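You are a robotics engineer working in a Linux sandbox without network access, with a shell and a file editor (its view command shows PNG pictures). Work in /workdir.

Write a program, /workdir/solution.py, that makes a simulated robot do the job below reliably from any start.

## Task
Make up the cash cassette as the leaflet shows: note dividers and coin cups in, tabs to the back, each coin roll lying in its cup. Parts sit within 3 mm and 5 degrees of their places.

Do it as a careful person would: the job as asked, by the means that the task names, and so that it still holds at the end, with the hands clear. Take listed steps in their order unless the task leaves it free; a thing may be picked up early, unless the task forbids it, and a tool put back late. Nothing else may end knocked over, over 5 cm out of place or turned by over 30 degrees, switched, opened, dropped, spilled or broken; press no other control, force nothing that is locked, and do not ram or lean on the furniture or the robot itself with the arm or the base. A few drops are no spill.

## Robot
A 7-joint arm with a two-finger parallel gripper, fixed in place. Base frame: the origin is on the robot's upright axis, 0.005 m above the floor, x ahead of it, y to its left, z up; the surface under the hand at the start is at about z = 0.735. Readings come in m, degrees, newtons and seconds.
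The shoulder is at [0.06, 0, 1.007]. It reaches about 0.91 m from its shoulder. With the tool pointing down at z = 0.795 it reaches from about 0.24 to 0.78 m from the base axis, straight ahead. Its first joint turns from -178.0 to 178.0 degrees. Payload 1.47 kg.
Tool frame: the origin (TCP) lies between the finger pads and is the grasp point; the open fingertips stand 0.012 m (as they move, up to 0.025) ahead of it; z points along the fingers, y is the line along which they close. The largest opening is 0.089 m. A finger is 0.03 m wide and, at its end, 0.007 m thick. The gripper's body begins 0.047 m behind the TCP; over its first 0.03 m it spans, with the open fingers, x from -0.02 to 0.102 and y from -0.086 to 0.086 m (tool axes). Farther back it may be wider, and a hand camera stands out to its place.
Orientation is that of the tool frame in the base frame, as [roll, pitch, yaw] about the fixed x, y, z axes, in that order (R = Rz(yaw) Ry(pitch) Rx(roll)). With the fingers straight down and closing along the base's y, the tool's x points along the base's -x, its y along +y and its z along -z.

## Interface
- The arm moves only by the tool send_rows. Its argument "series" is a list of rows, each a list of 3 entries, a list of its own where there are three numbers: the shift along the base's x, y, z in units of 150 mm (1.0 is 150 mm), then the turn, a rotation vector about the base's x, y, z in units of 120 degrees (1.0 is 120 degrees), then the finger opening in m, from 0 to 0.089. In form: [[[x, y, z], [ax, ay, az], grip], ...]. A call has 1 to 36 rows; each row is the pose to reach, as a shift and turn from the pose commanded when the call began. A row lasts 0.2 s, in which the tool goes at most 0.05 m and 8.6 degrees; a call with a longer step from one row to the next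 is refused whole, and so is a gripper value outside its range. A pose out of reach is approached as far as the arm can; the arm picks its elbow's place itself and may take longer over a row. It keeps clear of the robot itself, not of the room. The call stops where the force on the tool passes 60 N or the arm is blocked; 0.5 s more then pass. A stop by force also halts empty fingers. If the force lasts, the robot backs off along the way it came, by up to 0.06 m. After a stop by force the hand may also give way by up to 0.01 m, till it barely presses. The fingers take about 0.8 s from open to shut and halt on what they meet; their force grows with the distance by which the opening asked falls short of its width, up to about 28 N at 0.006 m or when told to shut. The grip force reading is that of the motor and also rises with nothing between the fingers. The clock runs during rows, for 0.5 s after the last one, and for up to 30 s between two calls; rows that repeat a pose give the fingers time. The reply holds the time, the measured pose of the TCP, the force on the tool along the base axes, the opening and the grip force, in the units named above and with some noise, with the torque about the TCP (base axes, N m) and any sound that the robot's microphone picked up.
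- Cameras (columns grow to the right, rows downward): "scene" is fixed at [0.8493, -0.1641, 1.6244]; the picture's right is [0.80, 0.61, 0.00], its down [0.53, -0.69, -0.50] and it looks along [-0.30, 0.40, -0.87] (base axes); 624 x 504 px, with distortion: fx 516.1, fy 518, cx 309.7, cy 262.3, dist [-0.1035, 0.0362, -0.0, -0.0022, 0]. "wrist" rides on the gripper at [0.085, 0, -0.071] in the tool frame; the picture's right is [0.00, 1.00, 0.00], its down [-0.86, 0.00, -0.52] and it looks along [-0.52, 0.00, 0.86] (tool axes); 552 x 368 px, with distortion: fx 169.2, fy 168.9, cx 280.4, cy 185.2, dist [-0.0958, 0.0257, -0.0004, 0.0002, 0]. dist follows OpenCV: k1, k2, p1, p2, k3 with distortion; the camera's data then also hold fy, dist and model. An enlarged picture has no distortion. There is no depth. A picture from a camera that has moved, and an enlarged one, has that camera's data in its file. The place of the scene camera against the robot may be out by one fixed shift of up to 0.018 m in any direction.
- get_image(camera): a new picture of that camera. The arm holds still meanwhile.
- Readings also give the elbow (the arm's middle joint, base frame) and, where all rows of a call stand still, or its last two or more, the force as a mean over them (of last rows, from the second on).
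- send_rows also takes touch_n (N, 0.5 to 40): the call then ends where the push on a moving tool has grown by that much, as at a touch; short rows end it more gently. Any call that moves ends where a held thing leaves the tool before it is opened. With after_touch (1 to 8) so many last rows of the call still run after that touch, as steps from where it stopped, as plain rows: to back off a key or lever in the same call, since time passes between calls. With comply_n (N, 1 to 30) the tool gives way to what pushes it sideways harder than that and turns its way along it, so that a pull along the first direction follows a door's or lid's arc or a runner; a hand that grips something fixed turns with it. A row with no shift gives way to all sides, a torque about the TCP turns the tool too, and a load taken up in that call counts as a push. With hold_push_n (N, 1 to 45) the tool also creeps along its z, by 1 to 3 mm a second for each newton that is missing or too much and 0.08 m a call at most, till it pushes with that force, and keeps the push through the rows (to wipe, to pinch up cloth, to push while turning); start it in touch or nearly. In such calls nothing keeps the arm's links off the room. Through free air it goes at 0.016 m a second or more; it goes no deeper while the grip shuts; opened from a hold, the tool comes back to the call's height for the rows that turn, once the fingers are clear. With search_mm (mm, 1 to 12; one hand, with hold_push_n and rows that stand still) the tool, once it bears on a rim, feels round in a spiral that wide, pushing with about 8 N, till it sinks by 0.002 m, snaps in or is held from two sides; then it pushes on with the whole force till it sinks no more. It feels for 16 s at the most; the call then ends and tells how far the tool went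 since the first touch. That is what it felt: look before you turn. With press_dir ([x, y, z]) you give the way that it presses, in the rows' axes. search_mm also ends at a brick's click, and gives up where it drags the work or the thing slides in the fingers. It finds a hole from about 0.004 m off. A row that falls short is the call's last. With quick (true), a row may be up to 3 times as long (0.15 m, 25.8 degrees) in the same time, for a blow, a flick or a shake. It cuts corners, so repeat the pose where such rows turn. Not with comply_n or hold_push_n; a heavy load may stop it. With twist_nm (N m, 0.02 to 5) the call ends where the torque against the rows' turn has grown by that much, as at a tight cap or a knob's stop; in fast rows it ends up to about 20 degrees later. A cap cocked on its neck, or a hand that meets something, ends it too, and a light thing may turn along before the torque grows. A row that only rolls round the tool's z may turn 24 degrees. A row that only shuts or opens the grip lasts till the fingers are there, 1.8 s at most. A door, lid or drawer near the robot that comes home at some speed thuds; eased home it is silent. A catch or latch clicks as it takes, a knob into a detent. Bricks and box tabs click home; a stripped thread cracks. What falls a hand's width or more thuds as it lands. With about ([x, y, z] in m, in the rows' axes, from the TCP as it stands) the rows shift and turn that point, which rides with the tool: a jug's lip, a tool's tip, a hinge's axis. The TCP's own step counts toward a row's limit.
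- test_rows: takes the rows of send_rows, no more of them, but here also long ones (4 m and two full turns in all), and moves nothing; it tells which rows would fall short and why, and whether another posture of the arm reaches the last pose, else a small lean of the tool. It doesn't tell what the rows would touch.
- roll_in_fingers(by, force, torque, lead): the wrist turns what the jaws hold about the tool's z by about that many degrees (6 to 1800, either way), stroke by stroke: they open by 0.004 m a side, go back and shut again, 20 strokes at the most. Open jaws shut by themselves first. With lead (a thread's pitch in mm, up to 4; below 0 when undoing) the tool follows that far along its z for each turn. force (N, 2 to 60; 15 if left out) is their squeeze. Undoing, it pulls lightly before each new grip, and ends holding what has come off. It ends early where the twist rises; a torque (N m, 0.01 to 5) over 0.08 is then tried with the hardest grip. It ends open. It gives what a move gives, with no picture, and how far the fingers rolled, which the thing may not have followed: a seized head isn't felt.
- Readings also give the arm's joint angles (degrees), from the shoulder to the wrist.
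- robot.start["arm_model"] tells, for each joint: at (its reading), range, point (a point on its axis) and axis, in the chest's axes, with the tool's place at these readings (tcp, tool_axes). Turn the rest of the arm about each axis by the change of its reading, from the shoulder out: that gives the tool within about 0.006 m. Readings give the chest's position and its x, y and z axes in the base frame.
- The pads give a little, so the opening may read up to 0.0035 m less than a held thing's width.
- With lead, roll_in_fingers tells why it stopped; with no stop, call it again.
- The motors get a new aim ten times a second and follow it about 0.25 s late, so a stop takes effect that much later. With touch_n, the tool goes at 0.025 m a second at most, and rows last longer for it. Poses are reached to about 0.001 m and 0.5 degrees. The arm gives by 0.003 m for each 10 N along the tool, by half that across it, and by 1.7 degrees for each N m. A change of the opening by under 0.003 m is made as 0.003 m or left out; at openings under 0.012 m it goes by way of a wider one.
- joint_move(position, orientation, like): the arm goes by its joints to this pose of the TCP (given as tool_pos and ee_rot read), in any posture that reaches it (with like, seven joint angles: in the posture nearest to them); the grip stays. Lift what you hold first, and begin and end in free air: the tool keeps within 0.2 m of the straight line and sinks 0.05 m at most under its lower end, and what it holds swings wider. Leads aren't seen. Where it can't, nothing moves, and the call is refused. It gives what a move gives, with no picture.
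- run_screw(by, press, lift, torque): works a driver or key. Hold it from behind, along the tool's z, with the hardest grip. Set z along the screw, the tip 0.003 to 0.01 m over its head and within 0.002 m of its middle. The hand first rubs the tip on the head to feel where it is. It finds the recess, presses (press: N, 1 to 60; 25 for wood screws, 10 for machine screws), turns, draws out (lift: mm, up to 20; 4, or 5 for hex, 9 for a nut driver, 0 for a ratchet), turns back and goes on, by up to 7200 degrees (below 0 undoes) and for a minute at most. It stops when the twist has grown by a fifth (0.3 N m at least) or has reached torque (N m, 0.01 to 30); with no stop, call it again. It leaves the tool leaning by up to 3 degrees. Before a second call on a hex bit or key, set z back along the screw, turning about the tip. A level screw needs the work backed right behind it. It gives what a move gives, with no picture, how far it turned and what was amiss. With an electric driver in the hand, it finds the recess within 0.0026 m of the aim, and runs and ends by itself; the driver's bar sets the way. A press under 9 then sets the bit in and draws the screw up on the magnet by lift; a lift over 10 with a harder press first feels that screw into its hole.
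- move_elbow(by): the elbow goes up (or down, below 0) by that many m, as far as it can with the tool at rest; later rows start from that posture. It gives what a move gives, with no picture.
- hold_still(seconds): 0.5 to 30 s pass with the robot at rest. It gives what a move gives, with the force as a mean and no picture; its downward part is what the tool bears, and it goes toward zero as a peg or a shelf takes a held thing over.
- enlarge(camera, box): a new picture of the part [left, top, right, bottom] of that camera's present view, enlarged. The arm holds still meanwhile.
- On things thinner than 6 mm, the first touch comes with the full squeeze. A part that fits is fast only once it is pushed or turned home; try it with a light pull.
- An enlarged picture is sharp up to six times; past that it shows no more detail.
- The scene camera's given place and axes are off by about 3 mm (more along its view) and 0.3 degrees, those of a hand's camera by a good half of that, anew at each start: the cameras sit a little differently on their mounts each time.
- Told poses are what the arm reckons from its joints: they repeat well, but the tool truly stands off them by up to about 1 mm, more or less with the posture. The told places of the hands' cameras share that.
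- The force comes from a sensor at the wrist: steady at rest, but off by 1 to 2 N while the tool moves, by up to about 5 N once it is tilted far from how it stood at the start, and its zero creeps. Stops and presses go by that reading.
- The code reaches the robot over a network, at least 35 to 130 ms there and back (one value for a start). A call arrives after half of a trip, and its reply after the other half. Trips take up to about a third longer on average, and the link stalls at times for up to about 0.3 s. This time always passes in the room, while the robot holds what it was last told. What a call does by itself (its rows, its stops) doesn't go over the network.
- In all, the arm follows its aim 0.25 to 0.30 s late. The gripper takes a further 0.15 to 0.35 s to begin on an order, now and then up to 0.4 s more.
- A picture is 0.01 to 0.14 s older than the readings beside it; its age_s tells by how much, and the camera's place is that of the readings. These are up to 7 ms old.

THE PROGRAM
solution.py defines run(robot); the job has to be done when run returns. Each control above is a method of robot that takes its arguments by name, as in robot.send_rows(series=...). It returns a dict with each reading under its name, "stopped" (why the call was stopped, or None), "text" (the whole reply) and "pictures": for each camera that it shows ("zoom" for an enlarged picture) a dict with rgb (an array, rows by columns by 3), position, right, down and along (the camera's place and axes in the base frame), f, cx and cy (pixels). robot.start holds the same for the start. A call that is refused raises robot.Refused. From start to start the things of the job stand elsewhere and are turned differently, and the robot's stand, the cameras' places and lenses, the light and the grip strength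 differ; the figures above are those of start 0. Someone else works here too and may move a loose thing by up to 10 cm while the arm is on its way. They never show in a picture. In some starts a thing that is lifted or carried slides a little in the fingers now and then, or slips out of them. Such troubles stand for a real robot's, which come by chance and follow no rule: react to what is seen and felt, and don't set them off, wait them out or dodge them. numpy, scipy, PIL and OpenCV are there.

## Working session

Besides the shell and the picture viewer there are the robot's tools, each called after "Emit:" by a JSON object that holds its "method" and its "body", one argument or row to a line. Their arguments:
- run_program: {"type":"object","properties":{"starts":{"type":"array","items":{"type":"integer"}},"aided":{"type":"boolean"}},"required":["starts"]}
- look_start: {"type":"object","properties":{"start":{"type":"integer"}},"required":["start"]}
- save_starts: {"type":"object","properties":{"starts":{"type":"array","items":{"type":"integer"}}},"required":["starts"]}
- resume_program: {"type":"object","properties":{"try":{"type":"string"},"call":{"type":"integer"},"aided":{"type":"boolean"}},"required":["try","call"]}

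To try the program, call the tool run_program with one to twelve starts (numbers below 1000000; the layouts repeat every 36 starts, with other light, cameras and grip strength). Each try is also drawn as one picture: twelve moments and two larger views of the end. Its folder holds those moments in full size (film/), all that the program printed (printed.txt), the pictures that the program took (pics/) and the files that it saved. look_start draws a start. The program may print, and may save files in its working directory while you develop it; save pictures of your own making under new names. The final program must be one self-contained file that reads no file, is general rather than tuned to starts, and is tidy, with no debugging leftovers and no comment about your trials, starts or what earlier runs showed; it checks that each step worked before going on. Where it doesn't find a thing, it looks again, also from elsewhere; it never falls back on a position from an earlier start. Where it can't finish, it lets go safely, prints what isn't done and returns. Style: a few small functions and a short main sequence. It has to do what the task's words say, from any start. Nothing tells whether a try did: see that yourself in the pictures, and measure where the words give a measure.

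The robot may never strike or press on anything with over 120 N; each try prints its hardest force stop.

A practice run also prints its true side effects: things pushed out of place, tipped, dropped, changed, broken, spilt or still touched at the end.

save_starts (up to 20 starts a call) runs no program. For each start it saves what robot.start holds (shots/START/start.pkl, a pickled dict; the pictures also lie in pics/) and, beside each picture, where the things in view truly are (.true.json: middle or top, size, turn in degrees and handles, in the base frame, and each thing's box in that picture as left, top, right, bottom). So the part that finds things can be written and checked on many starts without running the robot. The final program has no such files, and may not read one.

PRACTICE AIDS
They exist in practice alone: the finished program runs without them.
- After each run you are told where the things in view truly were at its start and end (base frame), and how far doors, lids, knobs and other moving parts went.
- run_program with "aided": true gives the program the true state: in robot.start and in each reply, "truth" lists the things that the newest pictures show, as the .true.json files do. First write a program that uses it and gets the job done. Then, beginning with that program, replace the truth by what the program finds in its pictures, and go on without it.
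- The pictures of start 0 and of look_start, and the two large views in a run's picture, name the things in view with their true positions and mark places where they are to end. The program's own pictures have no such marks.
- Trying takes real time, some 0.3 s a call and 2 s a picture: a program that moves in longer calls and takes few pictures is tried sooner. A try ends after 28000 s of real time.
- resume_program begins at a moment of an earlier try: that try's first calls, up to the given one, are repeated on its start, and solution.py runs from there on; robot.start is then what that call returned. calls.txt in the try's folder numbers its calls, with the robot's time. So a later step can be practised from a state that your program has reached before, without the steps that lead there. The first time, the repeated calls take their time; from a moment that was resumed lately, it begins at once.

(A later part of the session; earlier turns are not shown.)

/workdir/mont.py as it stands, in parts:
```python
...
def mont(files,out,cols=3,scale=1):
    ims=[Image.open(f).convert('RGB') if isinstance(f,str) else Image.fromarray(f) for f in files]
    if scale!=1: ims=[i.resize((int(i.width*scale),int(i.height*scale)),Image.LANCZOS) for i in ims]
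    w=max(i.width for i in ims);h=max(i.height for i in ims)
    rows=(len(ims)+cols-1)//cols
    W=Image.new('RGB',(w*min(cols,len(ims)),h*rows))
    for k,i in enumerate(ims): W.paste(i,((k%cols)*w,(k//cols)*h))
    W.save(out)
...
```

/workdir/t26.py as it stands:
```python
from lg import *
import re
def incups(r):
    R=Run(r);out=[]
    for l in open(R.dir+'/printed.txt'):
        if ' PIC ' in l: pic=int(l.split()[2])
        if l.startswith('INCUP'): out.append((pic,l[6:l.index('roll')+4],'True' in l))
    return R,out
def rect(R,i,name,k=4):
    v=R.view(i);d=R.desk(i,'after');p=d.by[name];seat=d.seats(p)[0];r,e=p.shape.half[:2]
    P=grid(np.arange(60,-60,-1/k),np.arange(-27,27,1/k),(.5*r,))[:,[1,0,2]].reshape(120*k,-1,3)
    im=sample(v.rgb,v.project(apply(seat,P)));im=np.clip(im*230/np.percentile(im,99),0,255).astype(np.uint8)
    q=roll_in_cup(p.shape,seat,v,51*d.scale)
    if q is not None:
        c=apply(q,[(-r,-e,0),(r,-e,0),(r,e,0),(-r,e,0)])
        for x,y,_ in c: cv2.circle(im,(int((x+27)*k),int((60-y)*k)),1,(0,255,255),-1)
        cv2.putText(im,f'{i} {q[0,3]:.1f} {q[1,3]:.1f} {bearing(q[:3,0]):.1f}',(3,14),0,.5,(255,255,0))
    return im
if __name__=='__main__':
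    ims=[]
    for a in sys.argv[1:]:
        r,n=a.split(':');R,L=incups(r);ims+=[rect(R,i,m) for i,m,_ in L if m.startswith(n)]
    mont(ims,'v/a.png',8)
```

Emit:
{"method": "run_program", "body": {
  "starts": [145,118,119,120,121,122,123,124,125,126,134,135],
  "aided": false
}}

```text
start 145: the program ran to its end; ended at 976 s after 562 calls; force stops 0; side effects: none; picture: runs/023_start145/film.png
truly, at the start (base frame, m): cash cassette middle [0.591, 0.381, 0.771], turned -41.0 degrees; two euro coin cup middle [0.404, 0.581, 0.767], turned -42.0 degrees; two euro coin roll middle [0.4, 0.24, 0.756], turned -36.0 degrees; one euro coin cup middle [0.703, 0.113, 0.767], turned -45.0 degrees; one euro coin roll middle [0.546, 0.123, 0.754], turned -24.0 degrees; fifty cent coin cup middle [0.851, 0.159, 0.767], turned -43.0 degrees; fifty cent coin roll middle [0.312, 0.363, 0.755], turned -42.0 degrees; twenty cent coin cup middle [0.194, 0.513, 0.767], turned -47.0 degrees; twenty cent coin roll middle [0.52, 0.208, 0.754], turned -40.0 degrees; ten cent coin cup middle [0.293, 0.629, 0.767], turned -55.0 degrees; ten cent coin roll middle [0.615, 0.119, 0.753], turned -48.0 degrees; five cent coin cup middle [0.299, 0.485, 0.767], turned -56.0 degrees; five cent coin roll middle [0.368, 0.304, 0.753], turned -46.0 degrees; two cent coin cup middle [0.816, 0.225, 0.767], turned -37.0 degrees; two cent coin roll middle [0.469, 0.228, 0.752], turned -49.0 degrees; one cent coin cup middle [0.718, 0.019, 0.767], turned -52.0 degrees
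truly, at the end (base frame, m): cash cassette middle [0.59, 0.381, 0.771], turned -41.0 degrees; two euro coin cup middle [0.425, 0.475, 0.773], turned -41.0 degrees; two euro coin roll middle [0.425, 0.475, 0.767], turned -42.0 degrees; one euro coin cup middle [0.466, 0.44, 0.773], turned -41.0 degrees; one euro coin roll middle [0.465, 0.44, 0.765], turned 139.0 degrees; fifty cent coin cup middle [0.507, 0.405, 0.773], turned -41.0 degrees; fifty cent coin roll middle [0.506, 0.406, 0.766], turned -41.0 degrees; twenty cent coin cup middle [0.546, 0.371, 0.773], turned -41.0 degrees; twenty cent coin roll middle [0.546, 0.371, 0.765], turned -41.0 degrees; ten cent coin cup middle [0.586, 0.335, 0.773], turned -41.0 degrees; ten cent coin roll middle [0.587, 0.336, 0.763], turned -41.0 degrees; five cent coin cup middle [0.626, 0.301, 0.773], turned -41.0 degrees; five cent coin roll middle [0.626, 0.301, 0.764], turned -41.0 degrees; two cent coin cup middle [0.666, 0.266, 0.773], turned -41.0 degrees; two cent coin roll middle [0.666, 0.265, 0.763], turned -41.0 degrees; one cent coin cup middle [0.707, 0.231, 0.773], turned -41.0 degrees

start 118: the program ran to its end; ended at 935 s after 541 calls; force stops 0; side effects: none; picture: runs/023_start118/film.png
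truly, at the start (base frame, m): cash cassette middle [0.497, 0.454, 0.776], turned -36.0 degrees; two euro coin cup middle [0.293, 0.646, 0.772], turned -40.0 degrees; two euro coin roll middle [0.372, 0.344, 0.76], turned -35.0 degrees; one euro coin cup middle [0.65, 0.205, 0.772], turned -38.0 degrees; one euro coin roll middle [0.495, 0.182, 0.759], turned -34.0 degrees; fifty cent coin cup middle [0.809, 0.28, 0.772], turned -33.0 degrees; fifty cent coin roll middle [0.228, 0.412, 0.759], turned -35.0 degrees; twenty cent coin cup middle [0.114, 0.558, 0.772], turned -9.0 degrees; twenty cent coin roll middle [0.463, 0.241, 0.758], turned -34.0 degrees; ten cent coin cup middle [0.232, 0.736, 0.772], turned -48.0 degrees; ten cent coin roll middle [0.547, 0.175, 0.757], turned -32.0 degrees; five cent coin cup middle [0.212, 0.529, 0.772], turned -36.0 degrees; five cent coin roll middle [0.319, 0.374, 0.758], turned -30.0 degrees; two cent coin cup middle [0.741, 0.317, 0.772], turned -32.0 degrees; two cent coin roll middle [0.414, 0.299, 0.756], turned -56.0 degrees; one cent coin cup middle [0.686, 0.114, 0.772], turned -30.0 degrees
truly, at the end (base frame, m): cash cassette middle [0.497, 0.454, 0.776], turned -36.0 degrees; two euro coin cup middle [0.319, 0.537, 0.778], turned -36.0 degrees; two euro coin roll middle [0.319, 0.536, 0.771], turned -36.0 degrees; one euro coin cup middle [0.364, 0.504, 0.778], turned -36.0 degrees; one euro coin roll middle [0.364, 0.505, 0.769], turned -35.0 degrees; fifty cent coin cup middle [0.408, 0.473, 0.778], turned -36.0 degrees; fifty cent coin roll middle [0.408, 0.472, 0.77], turned -36.0 degrees; twenty cent coin cup middle [0.453, 0.44, 0.778], turned -35.0 degrees; twenty cent coin roll middle [0.453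, 0.439, 0.769], turned -36.0 degrees; ten cent coin cup middle [0.497, 0.408, 0.778], turned -36.0 degrees; ten cent coin roll middle [0.497, 0.408, 0.768], turned -36.0 degrees; five cent coin cup middle [0.542, 0.376, 0.778], turned -36.0 degrees; five cent coin roll middle [0.542, 0.376, 0.768], turned -35.0 degrees; two cent coin cup middle [0.586, 0.344, 0.778], turned -36.0 degrees; two cent coin roll middle [0.586, 0.344, 0.767], turned -35.0 degrees; one cent coin cup middle [0.63, 0.312, 0.778], turned -36.0 degrees

start 119: the program ran to its end; ended at 1084 s after 597 calls; force stops 0; side effects: none; picture: runs/023_start119/film.png
truly, at the start (base frame, m): cash cassette middle [0.631, 0.247, 0.767], turned -55.0 degrees; two euro coin cup middle [0.512, 0.491, 0.763], turned -50.0 degrees; two euro coin roll middle [0.466, 0.17, 0.752], turned -43.0 degrees; one euro coin cup middle [0.626, -0.073, 0.763], turned -59.0 degrees; one euro coin roll middle [0.586, 0.036, 0.75], turned -42.0 degrees; fifty cent coin cup middle [0.921, 0.015, 0.763], turned -78.0 degrees; fifty cent coin roll middle [0.365, 0.308, 0.751], turned -50.0 degrees; twenty cent coin cup middle [0.322, 0.456, 0.763], turned -46.0 degrees; twenty cent coin roll middle [0.52, 0.07, 0.75], turned -66.0 degrees; ten cent coin cup middle [0.481, 0.6, 0.763], turned -37.0 degrees; ten cent coin roll middle [0.565, -0.044, 0.749], turned -55.0 degrees; five cent coin cup middle [0.382, 0.404, 0.763], turned -57.0 degrees; five cent coin roll middle [0.412, 0.206, 0.749], turned -47.0 degrees; two cent coin cup middle [0.789, 0.033, 0.763], turned -51.0 degrees; two cent coin roll middle [0.478, 0.107, 0.748], turned -52.0 degrees; one cent coin cup middle [0.753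, -0.095, 0.763], turned -68.0 degrees
truly, at the end (base frame, m): cash cassette middle [0.631, 0.247, 0.767], turned -55.0 degrees; two euro coin cup middle [0.493, 0.38, 0.77], turned -55.0 degrees; two euro coin roll middle [0.493, 0.381, 0.762], turned -54.0 degrees; one euro coin cup middle [0.524, 0.336, 0.77], turned -55.0 degrees; one euro coin roll middle [0.524, 0.336, 0.761], turned -54.0 degrees; fifty cent coin cup middle [0.555, 0.292, 0.77], turned -54.0 degrees; fifty cent coin roll middle [0.554, 0.292, 0.761], turned -55.0 degrees; twenty cent coin cup middle [0.586, 0.248, 0.77], turned -55.0 degrees; twenty cent coin roll middle [0.585, 0.248, 0.761], turned -55.0 degrees; ten cent coin cup middle [0.616, 0.204, 0.77], turned -55.0 degrees; ten cent coin roll middle [0.616, 0.204, 0.759], turned -55.0 degrees; five cent coin cup middle [0.648, 0.16, 0.77], turned -55.0 degrees; five cent coin roll middle [0.647, 0.16, 0.76], turned -55.0 degrees; two cent coin cup middle [0.679, 0.116, 0.77], turned -55.0 degrees; two cent coin roll middle [0.679, 0.116, 0.759], turned -56.0 degrees; one cent coin cup middle [0.71, 0.073, 0.77], turned -55.0 degrees

start 120: the program ran to its end; ended at 982 s after 571 calls; force stops 0; side effects: none; picture: runs/023_start120/film.png
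truly, at the start (base frame, m): cash cassette middle [0.649, 0.222, 0.767], turned -64.0 degrees; two euro coin cup middle [0.561, 0.489, 0.763], turned -43.0 degrees; two euro coin roll middle [0.435, 0.122, 0.752], turned -70.0 degrees; one euro coin cup middle [0.639, -0.099, 0.763], turned -59.0 degrees; one euro coin roll middle [0.532, -0.027, 0.751], turned -23.0 degrees; fifty cent coin cup middle [0.868, -0.046, 0.763], turned -45.0 degrees; fifty cent coin roll middle [0.365, 0.276, 0.751], turned -51.0 degrees; twenty cent coin cup middle [0.324, 0.455, 0.763], turned -76.0 degrees; twenty cent coin roll middle [0.526, 0.039, 0.75], turned -61.0 degrees; ten cent coin cup middle [0.493, 0.575, 0.763], turned -44.0 degrees; ten cent coin roll middle [0.579, -0.069, 0.749], turned -65.0 degrees; five cent coin cup middle [0.372, 0.378, 0.763], turned -73.0 degrees; five cent coin roll middle [0.408, 0.192, 0.75], turned -61.0 degrees; two cent coin cup middle [0.811, 0.01, 0.763], turned -56.0 degrees; two cent coin roll middle [0.496, 0.091, 0.748], turned -41.0 degrees; one cent coin cup middle [0.706, -0.142, 0.763], turned -49.0 degrees
truly, at the end (base frame, m): cash cassette middle [0.649, 0.222, 0.767], turned -64.0 degrees; two euro coin cup middle [0.54, 0.368, 0.769], turned -64.0 degrees; two euro coin roll middle [0.54, 0.37, 0.762], turned -64.0 degrees; one euro coin cup middle [0.563, 0.322, 0.769], turned -64.0 degrees; one euro coin roll middle [0.564, 0.322, 0.761], turned 114.0 degrees; fifty cent coin cup middle [0.585, 0.276, 0.769], turned -64.0 degrees; fifty cent coin roll middle [0.584, 0.278, 0.761], turned -65.0 degrees; twenty cent coin cup middle [0.607, 0.23, 0.769], turned -64.0 degrees; twenty cent coin roll middle [0.606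, 0.23, 0.761], turned -64.0 degrees; ten cent coin cup middle [0.629, 0.184, 0.769], turned -65.0 degrees; ten cent coin roll middle [0.628, 0.183, 0.759], turned -65.0 degrees; five cent coin cup middle [0.65, 0.138, 0.769], turned -64.0 degrees; five cent coin roll middle [0.651, 0.139, 0.76], turned -65.0 degrees; two cent coin cup middle [0.673, 0.092, 0.769], turned -64.0 degrees; two cent coin roll middle [0.672, 0.092, 0.759], turned -64.0 degrees; one cent coin cup middle [0.694, 0.046, 0.769], turned -64.0 degrees

start 121: the program ran to its end; ended at 875 s after 512 calls; force stops 0; side effects: none; picture: runs/023_start121/film.png
truly, at the start (base frame, m): cash cassette middle [0.643, 0.211, 0.762], turned -63.0 degrees; two euro coin cup middle [0.523, 0.463, 0.758], turned -73.0 degrees; two euro coin roll middle [0.485, 0.176, 0.748], turned -47.0 degrees; one euro coin cup middle [0.612, -0.123, 0.758], turned -62.0 degrees; one euro coin roll middle [0.587, 0.003, 0.747], turned -57.0 degrees; fifty cent coin cup middle [0.819, -0.095, 0.758], turned -51.0 degrees; fifty cent coin roll middle [0.369, 0.3, 0.747], turned -54.0 degrees; twenty cent coin cup middle [0.278, 0.439, 0.758], turned -64.0 degrees; twenty cent coin roll middle [0.516, 0.038, 0.746], turned -72.0 degrees; ten cent coin cup middle [0.53, 0.551, 0.758], turned -58.0 degrees; ten cent coin roll middle [0.543, -0.071, 0.745], turned -55.0 degrees; five cent coin cup middle [0.326, 0.362, 0.758], turned -32.0 degrees; five cent coin roll middle [0.412, 0.189, 0.746], turned -57.0 degrees; two cent coin cup middle [0.795, -0.012, 0.758], turned -34.0 degrees; two cent coin roll middle [0.447, 0.074, 0.745], turned -57.0 degrees; one cent coin cup middle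 [0.672, -0.191, 0.758], turned -55.0 degrees
truly, at the end (base frame, m): cash cassette middle [0.643, 0.211, 0.762], turned -63.0 degrees; two euro coin cup middle [0.539, 0.346, 0.764], turned -63.0 degrees; two euro coin roll middle [0.538, 0.345, 0.757], turned -65.0 degrees; one euro coin cup middle [0.56, 0.303, 0.764], turned -63.0 degrees; one euro coin roll middle [0.56, 0.303, 0.756], turned -63.0 degrees; fifty cent coin cup middle [0.582, 0.26, 0.764], turned -63.0 degrees; fifty cent coin roll middle [0.582, 0.26, 0.757], turned -63.0 degrees; twenty cent coin cup middle [0.603, 0.217, 0.764], turned -63.0 degrees; twenty cent coin roll middle [0.603, 0.217, 0.756], turned -63.0 degrees; ten cent coin cup middle [0.624, 0.175, 0.764], turned -63.0 degrees; ten cent coin roll middle [0.624, 0.174, 0.755], turned -63.0 degrees; five cent coin cup middle [0.646, 0.132, 0.764], turned -63.0 degrees; five cent coin roll middle [0.645, 0.131, 0.756], turned -63.0 degrees; two cent coin cup middle [0.668, 0.089, 0.764], turned -63.0 degrees; two cent coin roll middle [0.667, 0.089, 0.754], turned -62.0 degrees; one cent coin cup middle [0.688, 0.047, 0.764], turned -63.0 degrees

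start 122: the program ran to its end; ended at 909 s after 539 calls; force stops 0; side effects: none; picture: runs/023_start122/film.png
truly, at the start (base frame, m): cash cassette middle [0.517, 0.466, 0.768], turned -37.0 degrees; two euro coin cup middle [0.295, 0.66, 0.764], turned -30.0 degrees; two euro coin roll middle [0.385, 0.337, 0.754], turned -50.0 degrees; one euro coin cup middle [0.645, 0.172, 0.764], turned -31.0 degrees; one euro coin roll middle [0.505, 0.236, 0.753], turned -39.0 degrees; fifty cent coin cup middle [0.844, 0.346, 0.764], turned -15.0 degrees; fifty cent coin roll middle [0.237, 0.437, 0.753], turned -25.0 degrees; twenty cent coin cup middle [0.087, 0.504, 0.764], turned -26.0 degrees; twenty cent coin roll middle [0.483, 0.296, 0.752], turned -30.0 degrees; ten cent coin cup middle [0.185, 0.708, 0.764], turned -52.0 degrees; ten cent coin roll middle [0.542, 0.2, 0.751], turned -30.0 degrees; five cent coin cup middle [0.226, 0.547, 0.764], turned -48.0 degrees; five cent coin roll middle [0.313, 0.332, 0.752], turned -49.0 degrees; two cent coin cup middle [0.729, 0.329, 0.764], turned -38.0 degrees; two cent coin roll middle [0.419, 0.283, 0.751], turned -27.0 degrees; one cent coin cup middle [0.709, 0.144, 0.764], turned -39.0 degrees
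truly, at the end (base frame, m): cash cassette middle [0.517, 0.466, 0.768], turned -37.0 degrees; two euro coin cup middle [0.36, 0.541, 0.77], turned -37.0 degrees; two euro coin roll middle [0.36, 0.541, 0.763], turned -37.0 degrees; one euro coin cup middle [0.4, 0.512, 0.77], turned -37.0 degrees; one euro coin roll middle [0.4, 0.512, 0.763], turned -37.0 degrees; fifty cent coin cup middle [0.438, 0.483, 0.77], turned -37.0 degrees; fifty cent coin roll middle [0.438, 0.483, 0.763], turned -37.0 degrees; twenty cent coin cup middle [0.478, 0.455, 0.77], turned -37.0 degrees; twenty cent coin roll middle [0.477, 0.455, 0.762], turned -37.0 degrees; ten cent coin cup middle [0.517, 0.425, 0.77], turned -36.0 degrees; ten cent coin roll middle [0.516, 0.425, 0.761], turned -37.0 degrees; five cent coin cup middle [0.556, 0.396, 0.77], turned -37.0 degrees; five cent coin roll middle [0.554, 0.397, 0.762], turned -37.0 degrees; two cent coin cup middle [0.595, 0.367, 0.77], turned -37.0 degrees; two cent coin roll middle [0.594, 0.367, 0.761], turned -36.0 degrees; one cent coin cup middle [0.634, 0.338, 0.77], turned -37.0 degrees

start 123: the program ran to its end; ended at 842 s after 499 calls; force stops 0; side effects: none; picture: runs/023_start123/film.png
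truly, at the start (base frame, m): cash cassette middle [0.637, 0.306, 0.774], turned -50.0 degrees; two euro coin cup middle [0.459, 0.517, 0.77], turned -53.0 degrees; two euro coin roll middle [0.449, 0.195, 0.759], turned -65.0 degrees; one euro coin cup middle [0.683, -0.015, 0.77], turned -45.0 degrees; one euro coin roll middle [0.582, 0.068, 0.758], turned -66.0 degrees; fifty cent coin cup middle [0.89, 0.057, 0.77], turned -64.0 degrees; fifty cent coin roll middle [0.344, 0.316, 0.758], turned -52.0 degrees; twenty cent coin cup middle [0.246, 0.44, 0.77], turned -41.0 degrees; twenty cent coin roll middle [0.517, 0.092, 0.757], turned -63.0 degrees; ten cent coin cup middle [0.351, 0.547, 0.77], turned -49.0 degrees; ten cent coin roll middle [0.576, -0.02, 0.756], turned -55.0 degrees; five cent coin cup middle [0.368, 0.426, 0.77], turned -49.0 degrees; five cent coin roll middle [0.451, 0.263, 0.757], turned -57.0 degrees; two cent coin cup middle [0.803, 0.097, 0.77], turned -46.0 degrees; two cent coin roll middle [0.483, 0.151, 0.756], turned -55.0 degrees; one cent coin cup middle [0.68, -0.121, 0.77], turned -64.0 degrees
truly, at the end (base frame, m): cash cassette middle [0.637, 0.306, 0.774], turned -50.0 degrees; two euro coin cup middle [0.494, 0.422, 0.776], turned -50.0 degrees; two euro coin roll middle [0.495, 0.423, 0.77], turned -49.0 degrees; one euro coin cup middle [0.527, 0.383, 0.776], turned -50.0 degrees; one euro coin roll middle [0.526, 0.384, 0.769], turned -50.0 degrees; fifty cent coin cup middle [0.56, 0.342, 0.776], turned -50.0 degrees; fifty cent coin roll middle [0.56, 0.343, 0.769], turned -50.0 degrees; twenty cent coin cup middle [0.593, 0.303, 0.776], turned -50.0 degrees; twenty cent coin roll middle [0.594, 0.305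, 0.768], turned -50.0 degrees; ten cent coin cup middle [0.626, 0.263, 0.776], turned -50.0 degrees; ten cent coin roll middle [0.627, 0.264, 0.767], turned -51.0 degrees; five cent coin cup middle [0.659, 0.223, 0.776], turned -50.0 degrees; five cent coin roll middle [0.66, 0.223, 0.768], turned -50.0 degrees; two cent coin cup middle [0.692, 0.183, 0.776], turned -50.0 degrees; two cent coin roll middle [0.692, 0.183, 0.766], turned -51.0 degrees; one cent coin cup middle [0.725, 0.144, 0.776], turned -50.0 degrees

start 124: the program ran to its end; ended at 1017 s after 597 calls; force stops 0; side effects: none; picture: runs/023_start124/film.png
truly, at the start (base frame, m): cash cassette middle [0.619, 0.269, 0.761], turned -55.0 degrees; two euro coin cup middle [0.486, 0.517, 0.757], turned -57.0 degrees; two euro coin roll middle [0.472, 0.207, 0.745], turned -45.0 degrees; one euro coin cup middle [0.65, -0.05, 0.757], turned -53.0 degrees; one euro coin roll middle [0.551, 0.04, 0.744], turned -35.0 degrees; fifty cent coin cup middle [0.862, 0.019, 0.757], turned -47.0 degrees; fifty cent coin roll middle [0.332, 0.323, 0.744], turned -57.0 degrees; twenty cent coin cup middle [0.311, 0.492, 0.757], turned -68.0 degrees; twenty cent coin roll middle [0.517, 0.097, 0.743], turned -39.0 degrees; ten cent coin cup middle [0.423, 0.579, 0.757], turned -74.0 degrees; ten cent coin roll middle [0.577, -0.018, 0.742], turned -61.0 degrees; five cent coin cup middle [0.37, 0.433, 0.757], turned -53.0 degrees; five cent coin roll middle [0.388, 0.233, 0.743], turned -51.0 degrees; two cent coin cup middle [0.8, 0.065, 0.757], turned -54.0 degrees; two cent coin roll middle [0.47, 0.138, 0.741], turned -43.0 degrees; one cent coin cup middle [0.764, -0.087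, 0.757], turned -59.0 degrees
truly, at the end (base frame, m): cash cassette middle [0.619, 0.269, 0.761], turned -55.0 degrees; two euro coin cup middle [0.479, 0.405, 0.763], turned -55.0 degrees; two euro coin roll middle [0.48, 0.405, 0.756], turned -56.0 degrees; one euro coin cup middle [0.51, 0.36, 0.763], turned -55.0 degrees; one euro coin roll middle [0.509, 0.359, 0.755], turned 125.0 degrees; fifty cent coin cup middle [0.542, 0.315, 0.763], turned -55.0 degrees; fifty cent coin roll middle [0.542, 0.314, 0.755], turned -55.0 degrees; twenty cent coin cup middle [0.573, 0.27, 0.763], turned -55.0 degrees; twenty cent coin roll middle [0.574, 0.269, 0.754], turned -56.0 degrees; ten cent coin cup middle [0.604, 0.224, 0.763], turned -55.0 degrees; ten cent coin roll middle [0.605, 0.224, 0.753], turned -56.0 degrees; five cent coin cup middle [0.636, 0.179, 0.763], turned -55.0 degrees; five cent coin roll middle [0.636, 0.179, 0.754], turned -55.0 degrees; two cent coin cup middle [0.667, 0.134, 0.763], turned -55.0 degrees; two cent coin roll middle [0.668, 0.134, 0.753], turned -55.0 degrees; one cent coin cup middle [0.697, 0.09, 0.763], turned -55.0 degrees

start 125: the program ran to its end; ended at 2254 s after 1052 calls; force stops 0; side effects: none; picture: runs/023_start125/film.png
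truly, at the start (base frame, m): cash cassette middle [0.601, 0.319, 0.775], turned -49.0 degrees; two euro coin cup middle [0.44, 0.545, 0.771], turned -45.0 degrees; two euro coin roll middle [0.435, 0.224, 0.76], turned -53.0 degrees; one euro coin cup middle [0.672, 0.022, 0.771], turned -54.0 degrees; one euro coin roll middle [0.54, 0.075, 0.758], turned -45.0 degrees; fifty cent coin cup middle [0.865, 0.058, 0.771], turned -53.0 degrees; fifty cent coin roll middle [0.329, 0.342, 0.759], turned -54.0 degrees; twenty cent coin cup middle [0.272, 0.511, 0.771], turned -24.0 degrees; twenty cent coin roll middle [0.499, 0.105, 0.758], turned -45.0 degrees; ten cent coin cup middle [0.385, 0.614, 0.771], turned -39.0 degrees; ten cent coin roll middle [0.603, 0.049, 0.757], turned -64.0 degrees; five cent coin cup middle [0.331, 0.437, 0.771], turned -53.0 degrees; five cent coin roll middle [0.377, 0.245, 0.757], turned -38.0 degrees; two cent coin cup middle [0.809, 0.147, 0.771], turned -53.0 degrees; two cent coin roll middle [0.465, 0.159, 0.756], turned -81.0 degrees; one cent coin cup middle [0.702, -0.088, 0.771], turned -38.0 degrees
truly, at the end (base frame, m): cash cassette middle [0.601, 0.319, 0.775], turned -49.0 degrees; two euro coin cup middle [0.451, 0.435, 0.777], turned -49.0 degrees; two euro coin roll middle [0.451, 0.434, 0.771], turned -46.0 degrees; one euro coin cup middle [0.486, 0.395, 0.777], turned -49.0 degrees; one euro coin roll middle [0.484, 0.395, 0.769], turned -49.0 degrees; fifty cent coin cup middle [0.521, 0.355, 0.777], turned -49.0 degrees; fifty cent coin roll middle [0.521, 0.355, 0.77], turned -49.0 degrees; twenty cent coin cup middle [0.556, 0.315, 0.777], turned -49.0 degrees; twenty cent coin roll middle [0.555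, 0.315, 0.769], turned -49.0 degrees; ten cent coin cup middle [0.59, 0.275, 0.777], turned -49.0 degrees; ten cent coin roll middle [0.591, 0.273, 0.767], turned -49.0 degrees; five cent coin cup middle [0.625, 0.235, 0.777], turned -49.0 degrees; five cent coin roll middle [0.632, 0.24, 0.768], turned 131.0 degrees; two cent coin cup middle [0.66, 0.195, 0.777], turned -49.0 degrees; two cent coin roll middle [0.661, 0.195, 0.766], turned -49.0 degrees; one cent coin cup middle [0.695, 0.155, 0.777], turned -49.0 degrees

start 126: the program ran to its end; ended at 906 s after 551 calls; force stops 0; side effects: none; picture: runs/023_start126/film.png
truly, at the start (base frame, m): cash cassette middle [0.479, 0.479, 0.758], turned -29.0 degrees; two euro coin cup middle [0.302, 0.661, 0.754], turned -26.0 degrees; two euro coin roll middle [0.376, 0.331, 0.744], turned -8.0 degrees; one euro coin cup middle [0.65, 0.171, 0.754], turned -36.0 degrees; one euro coin roll middle [0.493, 0.183, 0.743], turned -39.0 degrees; fifty cent coin cup middle [0.855, 0.322, 0.754], turned -39.0 degrees; fifty cent coin roll middle [0.215, 0.423, 0.743], turned -36.0 degrees; twenty cent coin cup middle [0.121, 0.548, 0.754], turned -15.0 degrees; twenty cent coin roll middle [0.475, 0.241, 0.742], turned -38.0 degrees; ten cent coin cup middle [0.215, 0.739, 0.754], turned -48.0 degrees; ten cent coin roll middle [0.605, 0.244, 0.741], turned -40.0 degrees; five cent coin cup middle [0.22, 0.551, 0.754], turned -34.0 degrees; five cent coin roll middle [0.311, 0.341, 0.742], turned -41.0 degrees; two cent coin cup middle [0.743, 0.35, 0.754], turned -35.0 degrees; two cent coin roll middle [0.409, 0.253, 0.741], turned -25.0 degrees; one cent coin cup middle [0.729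, 0.169, 0.754], turned -33.0 degrees
truly, at the end (base frame, m): cash cassette middle [0.479, 0.479, 0.758], turned -29.0 degrees; two euro coin cup middle [0.319, 0.53, 0.76], turned -29.0 degrees; two euro coin roll middle [0.318, 0.53, 0.754], turned -28.0 degrees; one euro coin cup middle [0.36, 0.507, 0.76], turned -28.0 degrees; one euro coin roll middle [0.359, 0.507, 0.752], turned -29.0 degrees; fifty cent coin cup middle [0.402, 0.485, 0.76], turned -28.0 degrees; fifty cent coin roll middle [0.401, 0.485, 0.752], turned -28.0 degrees; twenty cent coin cup middle [0.442, 0.462, 0.76], turned -29.0 degrees; twenty cent coin roll middle [0.442, 0.462, 0.751], turned -29.0 degrees; ten cent coin cup middle [0.484, 0.44, 0.76], turned -29.0 degrees; ten cent coin roll middle [0.483, 0.44, 0.751], turned -29.0 degrees; five cent coin cup middle [0.525, 0.417, 0.76], turned -29.0 degrees; five cent coin roll middle [0.525, 0.417, 0.751], turned -29.0 degrees; two cent coin cup middle [0.567, 0.394, 0.76], turned -28.0 degrees; two cent coin roll middle [0.566, 0.395, 0.75], turned -28.0 degrees; one cent coin cup middle [0.608, 0.372, 0.76], turned -28.0 degrees

start 134: the program ran to its end; ended at 909 s after 531 calls; force stops 0; side effects: none; picture: runs/023_start134/film.png
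truly, at the start (base frame, m): cash cassette middle [0.644, 0.216, 0.776], turned -55.0 degrees; two euro coin cup middle [0.57, 0.489, 0.772], turned -74.0 degrees; two euro coin roll middle [0.484, 0.161, 0.761], turned -81.0 degrees; one euro coin cup middle [0.674, -0.087, 0.772], turned -53.0 degrees; one euro coin roll middle [0.582, 0.008, 0.76], turned -58.0 degrees; fifty cent coin cup middle [0.854, -0.069, 0.772], turned -53.0 degrees; fifty cent coin roll middle [0.381, 0.31, 0.76], turned -62.0 degrees; twenty cent coin cup middle [0.319, 0.481, 0.772], turned -33.0 degrees; twenty cent coin roll middle [0.527, 0.035, 0.759], turned -57.0 degrees; ten cent coin cup middle [0.515, 0.579, 0.772], turned -47.0 degrees; ten cent coin roll middle [0.591, -0.043, 0.758], turned -71.0 degrees; five cent coin cup middle [0.437, 0.444, 0.772], turned -52.0 degrees; five cent coin roll middle [0.416, 0.205, 0.759], turned -61.0 degrees; two cent coin cup middle [0.824, 0.004, 0.772], turned -61.0 degrees; two cent coin roll middle [0.5, 0.11, 0.758], turned -54.0 degrees; one cent coin cup middle [0.726, -0.14, 0.772], turned -52.0 degrees
truly, at the end (base frame, m): cash cassette middle [0.644, 0.216, 0.776], turned -55.0 degrees; two euro coin cup middle [0.512, 0.345, 0.778], turned -55.0 degrees; two euro coin roll middle [0.511, 0.346, 0.772], turned -55.0 degrees; one euro coin cup middle [0.541, 0.303, 0.778], turned -55.0 degrees; one euro coin roll middle [0.541, 0.303, 0.77], turned -55.0 degrees; fifty cent coin cup middle [0.571, 0.26, 0.778], turned -55.0 degrees; fifty cent coin roll middle [0.57, 0.26, 0.771], turned -55.0 degrees; twenty cent coin cup middle [0.6, 0.218, 0.778], turned -55.0 degrees; twenty cent coin roll middle [0.6, 0.217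, 0.77], turned -55.0 degrees; ten cent coin cup middle [0.63, 0.174, 0.778], turned -55.0 degrees; ten cent coin roll middle [0.629, 0.175, 0.769], turned -54.0 degrees; five cent coin cup middle [0.659, 0.131, 0.778], turned -55.0 degrees; five cent coin roll middle [0.659, 0.13, 0.769], turned -55.0 degrees; two cent coin cup middle [0.689, 0.088, 0.778], turned -55.0 degrees; two cent coin roll middle [0.688, 0.089, 0.768], turned -56.0 degrees; one cent coin cup middle [0.719, 0.045, 0.778], turned -55.0 degrees

start 135: the program ran to its end; ended at 941 s after 552 calls; force stops 0; side effects: none; picture: runs/023_start135/film.png
truly, at the start (base frame, m): cash cassette middle [0.557, 0.4, 0.774], turned -37.0 degrees; two euro coin cup middle [0.364, 0.61, 0.77], turned -52.0 degrees; two euro coin roll middle [0.414, 0.313, 0.76], turned -49.0 degrees; one euro coin cup middle [0.659, 0.126, 0.77], turned -46.0 degrees; one euro coin roll middle [0.523, 0.177, 0.758], turned -52.0 degrees; fifty cent coin cup middle [0.821, 0.182, 0.77], turned -42.0 degrees; fifty cent coin roll middle [0.266, 0.418, 0.759], turned -39.0 degrees; twenty cent coin cup middle [0.171, 0.517, 0.77], turned -58.0 degrees; twenty cent coin roll middle [0.481, 0.205, 0.758], turned -45.0 degrees; ten cent coin cup middle [0.266, 0.679, 0.77], turned -34.0 degrees; ten cent coin roll middle [0.548, 0.126, 0.757], turned -37.0 degrees; five cent coin cup middle [0.27, 0.51, 0.77], turned -44.0 degrees; five cent coin roll middle [0.343, 0.312, 0.758], turned -35.0 degrees; two cent coin cup middle [0.804, 0.266, 0.77], turned -45.0 degrees; two cent coin roll middle [0.431, 0.22, 0.756], turned -49.0 degrees; one cent coin cup middle [0.71, 0.065, 0.77], turned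 -40.0 degrees
truly, at the end (base frame, m): cash cassette middle [0.557, 0.4, 0.774], turned -37.0 degrees; two euro coin cup middle [0.403, 0.474, 0.775], turned -36.0 degrees; two euro coin roll middle [0.402, 0.473, 0.769], turned -36.0 degrees; one euro coin cup middle [0.441, 0.446, 0.775], turned -37.0 degrees; one euro coin roll middle [0.44, 0.446, 0.768], turned -37.0 degrees; fifty cent coin cup middle [0.48, 0.417, 0.775], turned -37.0 degrees; fifty cent coin roll middle [0.48, 0.416, 0.768], turned -36.0 degrees; twenty cent coin cup middle [0.517, 0.388, 0.775], turned -37.0 degrees; twenty cent coin roll middle [0.517, 0.387, 0.768], turned -36.0 degrees; ten cent coin cup middle [0.556, 0.359, 0.776], turned -37.0 degrees; ten cent coin roll middle [0.556, 0.359, 0.766], turned -37.0 degrees; five cent coin cup middle [0.595, 0.331, 0.775], turned -37.0 degrees; five cent coin roll middle [0.594, 0.33, 0.767], turned -37.0 degrees; two cent coin cup middle [0.633, 0.301, 0.776], turned -36.0 degrees; two cent coin roll middle [0.632, 0.301, 0.766], turned -37.0 degrees; one cent coin cup middle [0.672, 0.273, 0.776], turned -37.0 degrees
```

```bash
cd /workdir && export OMP_NUM_THREADS=1 && cp main.py main_v6.py; python3 sm.py 023 260 | grep -v "^  END" | sed 's/p[0-9]* unsure note cassette 0\.[56][0-9]\/1.00; //g' | cut -c1-300 | grep -v "roll | \[[-0-9. ]*\]$"
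```

```text
##### 023_start118
  50 cent cup | p48 hover 0.07/0.06 [-0.5 0.6 -0. 0. 0. -1.4]; p48 hover 0.21/0.30 [-11.1 1.4 -0. 0. -0. -0.1]; MOVED; T190
  The cassette is made up.
##### 023_start119
  note divider 1 | p18 hover 0.46/0.64 [ 0.3 -0. -0. 0. 0.3 -0.1]
  20 cent cup | p67 unsure note cassette 0.60/1.00
  10 cent cup | p75 unsure note cassette 0.64/1.00
  5 cent cup | p87 unsure note it 0.61/0.92
  10 cent roll | p126 lost note cassette 0.55/1.00; IT DOES NOT GO IN; [5. -0.2]; T495; [-2.5 -1.2]; T505; [0. -1.2]
  The cassette is made up.
##### 023_start120
  50 cent roll | [5. -0.6]; T350; [-3.5 -0.1]; T358; [-2. -0.1]; T366; [-2. -0.1]; T374; [-2. -0.1]; T382; [-2. -0.1]; T390; [-2. -0.4]; T398; [-2. 0.1]; T406; [-1.7 0.1]
  The cassette is made up.
##### 023_start121
  note divider 1 | [#26]SLIP; STOP
  The cassette is made up.
##### 023_start122
  2 cent cup | p66 hover 0.22/0.07 [-0. 0.2 0. 0. -0. 0.2]; p66 hover 0.19/0.00 [-3.2 -0.1 0. 0. -0. 0.5]; MOVED
  1 cent roll | [3. -1.3]; T496; [1.5 -1.6]; T506; [-0. -2.1]; T516; [-0.5 -1.3]
  The cassette is made up.
##### 023_start123
  The cassette is made up.
##### 023_start124
  note divider 2 | [#73]SLIP; STOP; p24(14,-46,21 n0.96)>F14/30 c17; p30(26,-38,25 n1.00)>S30/60 c8; p36(31,-38,57 n0.00)>U45/45 c1
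  The cassette is made up.
##### 023_start125
  20 cent cup | p50 hover 0.88/0.97 [ 3.4 -0.5 -0. 0. -0. -0. ]
  5 cent cup | p62 hover 0.30/0.84 [-0.3 -0.2 -0. 0. -0. -1.4]; p63 held 0.87/0.87 [ 0. -2.6 1.2 0.1 0. -0.1]
  10 cent roll False [ 3.3 -1.4 0. 0. -0. -0.5] | [2.5 -1.9]; T416; [3.5 -1.6]; T426; [3.5 -1.6]; T436; [3.5 -1.6]; T446; [3.5 -1.6]; T456; [3.5 -1.4]; T466; [3.5 -1.4]; T476; [3.5 -1.4]; T486; [3.3 -1.4]; T496; [3.3 -1.4]
  5 cent roll False [-0. 7.4 0. 0. -0. 0. ] | p115 hover 0.10/-0.09 [-0.3 2. 0. -0. -0. 0. ]; p115 hover 0.09/-0.09 [-1.4 2.5 0. -0. 0. -0.1]; MOVED; [3. -1.6]; T538; [-1.5 6.7]; T548; [-1. 7.4]; T558; [-1. 7.4]; T568; [-0.8 7.7]; T578; [-0.2 7.4]; T588; [-0.2 7.4]; T598; [-0.2 7.2]; T608; [-0. 7.4]
  2 cent roll False [ 1.5 7.7 0. 0. -0. 0. ] | [-6.8 -0.8]; T639; [-0.7 4.4]; T649; [0.5 7.9]; T659; [1. 6.9]; T669; [1. 7.4]; T679; [1. 7.2]; T689; [1.3 7.7]; T699; [1. 7.2]; T709; [1.2 7.7]; T719; [1.5 7.7]
  10 cent roll False [ 3. -1.1 0. -0. 0. -0.5] | [3.5 -1.4]; T759; [3.2 -1.4]; T769; [3.3 -1.4]; T779; [3.3 -1.1]; T789; [3.3 -1.1]; T799; [3.2 -1.1]; T809; [3.2 -1.1]; T819; [3. -1.1]; T829; [3. -1.1]; T839; [3. -0.9]; T849; [3. -1.1]
  5 cent roll False [ 0.7 7.2 0. -0. -0. 0. ] | [-0.3 7.4]; T861; [-0. 7.4]; T871; [-0. 7.2]; T881; [-0. 7.2]; T891; [0. 7.4]; T901; [0.5 7.4]; T911; [0.8 7.4]; T921; [0.8 7.4]; T931; [1. 7.4]; T941; [1. 7.4]; T951; [0.7 7.2]
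  2 cent roll | [1.5 7.7]; T963; [1.8 7.7]; T973; [1.8 7.4]; T983; [2. 7.2]; T993; [2. 7.2]; T1003; [2.2 4.2]; T1013; [2.2 6.4]; T1023; [2.2 5.9]; T1033; [2. -0.1]; T1043; [1.8 0.2]
  Not done: 10 cent roll, 5 cent roll
##### 023_start126
  note divider 2 | [#50]SLIP; STOP
  20 cent cup | [#182]SLIP; STOP
  5 cent cup | p67 held 0.86/0.90 [ 0.1 -0. 2.6 0.7 -0.1 -0.1]
  20 cent roll | [#403]SLIP; STOP; [-4.2 -0.6]; T430; [-0.3 -0.4]
  The cassette is made up.
##### 023_start134
  The cassette is made up.
##### 023_start135
  1 euro cup | T123; p36 hover 0.20/0.22 [0.6 0.1 0. 0. 0. 0.7]; p36 hover 0.37/0.21 [-1.7 1.4 0. -0. -0. -0.6]; MET
  1 cent cup | [#284]SLIP; STOP
  The cassette is made up.
##### 023_start145
  note divider 1 | T33; T34; SHORT 54.3; T39; T40; SHORT 6.8; T45; T46; SHORT 6.4
  50 cent cup | [#159]SLIP; STOP
  2 cent cup | p72 held 0.86/0.96 [-0. -0.3 -2.8 0.1 -0. -0. ]; p72 held 0.86/0.96 [-0. -0.4 -2.8 0.1 -0. 0. ]
  1 cent cup | [#296]SLIP; STOP
  The cassette is made up.
```

```bash
cd /workdir && export OMP_NUM_THREADS=1 && grep -A12 "#41[5] \|#537 \|#547 " runs/023_start125/printed.txt | grep -v "PIC\|track" | cut -c1-135 | sed 's/q=.*//' | head -40; cat x3.py; head -30 x2.py; python3 - <<'EOF'
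from t26 import *
R,L=incups('023_start125');ims=[]
for n,ks in(('10 cent',(0,1,2,9)),('5 cent',(0,1,2)),('2 cent',(0,1,2))):
    l=[x for x in L if x[1].startswith(n)];ims+=[rect(R,l[k][0],l[k][1],3) for k in ks]
mont(ims,'v/a.png',10)
EOF
```

```text
  #415 send_rows n=13 T t=690.1 p=[591.4 271.3 811.4] F=[0.2, 0.4, 1.1] M=[-0.05, 0.03, 0.01] g=0.0 
        err [-0.2 -0.1 -0.6 -0.1  0.1 -0. ]
  #416 send_rows n=20 T t=693.5 p=[591.8 271.4 800.5] F=[0.0, 0.4, 1.2] M=[-0.06, 0.02, 0.01] g=0.0 
  #417 send_rows n=20  t=698.1 p=[592.1 272.3 800.4] F=[0.7, 0.8, 7.2] M=[-0.14, 0.11, 0.02] g=0.0 
  #418 send_rows n=20  t=702.8 p=[593.6 274.1 800.6] F=[2.7, 1.7, 6.2] M=[-0.11, -0.04, 0.04] g=0.0 
  #419 send_rows n=9  t=705.2 p=[590.8 273.5 807.2] F=[0.0, 0.5, 0.9] M=[-0.06, 0.0, 0.01] g=0.0 
        err [ 0.  -0.3 -0.3  0.   0.   0. ]
  #420 send_rows n=4  t=706.6 p=[590.9 273.8 874. ] F=[0.1, 0.6, 0.9] M=[-0.08, 0.02, 0.0] g=0.0 
        err [ 0.1 -0.  -0.   0.   0.   0. ]
  #421 send_rows n=5  t=708.2 p=[533.5 244.8 894. ] F=[0.3, 0.4, 0.9] M=[-0.06, 0.07, -0.01] g=88.7 
        err [-0.3  0.4  0.4  0.1  0.2  0.3]
      note cassette 0.82/1.00 [-0.1 -0.   0.   0.  -0.  -0. ]  
--
  #537 send_rows n=13 T t=964.6 p=[627.3 230.4 813.2] F=[-0.4, 0.1, 1.2] M=[-0.02, -0.04, 0.01] g=0.0 
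        err [ 0.5 -0.9 -0.4 -0.2  0.1 -0.1]
  #538 send_rows n=20 T t=968.2 p=[627.2 230.4 802.1] F=[-0.8, 0.0, 1.8] M=[-0.04, -0.07, 0.01] g=0.0 
  #539 send_rows n=20  t=972.8 p=[626.8 231.8 801.9] F=[-0.1, 0.3, 7.9] M=[-0.06, 0.0, 0.0] g=0.0 
  #540 send_rows n=20  t=977.4 p=[627.7 234.3 802. ] F=[1.8, 0.9, 6.8] M=[-0.05, -0.03, -0.02] g=0.0 
  #541 send_rows n=9  t=979.8 p=[625.1 233.6 809.2] F=[-0.7, 0.1, 1.2] M=[-0.03, -0.09, 0.01] g=0.0 
        err [-0.6  0.6  0.1  0.   0.   0. ]
  #542 send_rows n=4  t=981.2 p=[625.5 233.  874.5] F=[-0.6, 0.1, 1.1] M=[-0.02, -0.06, 0.0] g=0.0 
        err [-0.2 -0.   0.5  0.   0.   0. ]
  #543 send_rows n=6  t=983.1 p=[564.9 210.1 893.7] F=[-0.5, 0.0, 1.2] M=[-0.03, -0.01, -0.01] g=88.7 
        err [-1.3  0.8  0.1  0.2 -0.   0.2]
      note cassette 0.82/1.00 [ 0.1 -0.3  0.   0.  -0.  -0. ]  
--
  #547 send_rows n=13 T t=990.5 p=[629.8 240.2 813.3] F=[-0.6, 0.0, 1.1] M=[0.0, -0.06, 0.01] g=0.0 
        err [-0.1  0.4 -0.3  0.3  0.1  0.1]
  #548 send_rows n=20 T t=994.3 p=[629.8 240.  802.2] F=[-0.6, 0.1, 1.9] M=[-0.02, -0.08, 0.0] g=0.0 
  #549 send_rows n=20  t=998.9 p=[627.  236.4 802. ] F=[1.5, 2.2, 7.1] M=[-0.03, -0.06, 0.01] g=0.0 
  #550 send_rows n=20  t=1003.5 p=[628.1 236.2 801.9] F=[-4.9, -1.9, 9.9] M=[-0.12, 0.12, -0.01] g=0.0 
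  #551 send_rows n=13  t=1006.7 p=[624.5 234.  808.5] F=[-0.5, 0.0, 1.2] M=[0.0, -0.05, 0.0] g=0.0 
        err [-0.5  0.2 -0.7  0.   0.   0. ]
  #552 send_rows n=4  t=1008.1 p=[624.3 234.  873.5] F=[-0.5, -0.1, 1.0] M=[0.0, -0.05, 0.01] g=0.0 
        err [-0.7  0.2 -0.5  0.   0.   0. ]
  #553 send_rows n=6  t=1010.0 p=[565.8 209.3 893.5] F=[-0.5, 0.0, 1.1] M=[-0.02, -0.03, -0.02] g=88.7 
        err [-0.2  0.2 -0.1 -0.1 -0.1 -0.3]
      note cassette 0.81/1.00 [-0.1 -0.3 -0.   0.  -0.   0. ]  
def _nudge(arm, desk, roll, tx, ty, press, amp, gap, over):
    seat = desk.seats(roll)[0]
    x, y, _ = apply(inv(seat), roll.pose[:3, 3])
    touch = min(pinches(shift(z=roll.shape.half[0]), gap, 0, (0,), 0, 0), key=lambda g: g.cost).tool
    top = seat @ shift(x, y) @ touch
    desk.make_ready(); arm.grip(gap); arm.move(shift(z=60) @ top, shift(z=8) @ top)
    s = arm.creep(shift(z=-7) @ top, step=1, touch=3); z = s - 7 - press
    P = lambda: apply(inv(seat), arm.pose[:3, 3])
    arm.follow([seat @ shift(x, y, z) @ touch]); p0 = P(); f0 = arm.robot.last["contact_force"]
    n = int(abs(x - tx) * 2.5 / amp) + 2 if amp else 0
    pts = [(x, y)] + [(u, amp * (-1) ** k) for k, u in enumerate(np.linspace(x, tx, n))]
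    pts.append(np.array([tx, ty]) + over * unit(np.array([tx, ty]) - pts[-1]))
    way = [seat @ shift(u, v, z) @ touch for u, v in pts]
    arm.follow([p for a, b in chain(*way) for p in between(a, b, 2) + [b]]); p1 = P(); f1 = arm.robot.last["contact_force"]
    arm.move(shift(z=12) @ arm.aim, step=2)
    desk.look_into_cup(roll); x2 = apply(inv(seat), roll.pose[:3, 3])[:2]
    print(f"EXP {roll.name[:5]} gap {gap} amp {amp}: {x:.1f},{y:.1f} -> {tx},{ty} got {x2} | z {s-7:.1f} F {f0[2]} {f1} d", p1 - p0)
def _exp(robot):
    arm, desk = _resume(robot)
    for k, gap, amp in ((3, 12.5, 0), (2, 12.5, 0), (0, 12.5, 0), (5, 12.5, 0), (5, 0, 4), (4, 0, 4), (6, 0, 4), (7, 0, 4)):
        roll = desk.rolls[k]; _S["part"] = roll.name; desk.look_into_cup(roll)
        for tx, ty in ((0, 0), (-3, 3), (0, 0), (3, 0), (0, 0)):
            _nudge(arm, desk, roll, tx, ty, 5, amp, gap, 1)
_run = _exp
_ro = release_opening
def release_opening(g):
    n = _S.get("part", "")
    wide = "roll" in n and ([c[0] for c in COINS].index(n[:-5]) + int(_S["desk"].scale * 1000)) % 2
    _S["wide"] = wide
    return g.width + 14 if wide else _ro(g)
_wrap(globals(), "carry", after=lambda r, b, a, d, p, plan: print("RELEASE", p.name, _S["wide"], plan.drop))
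```

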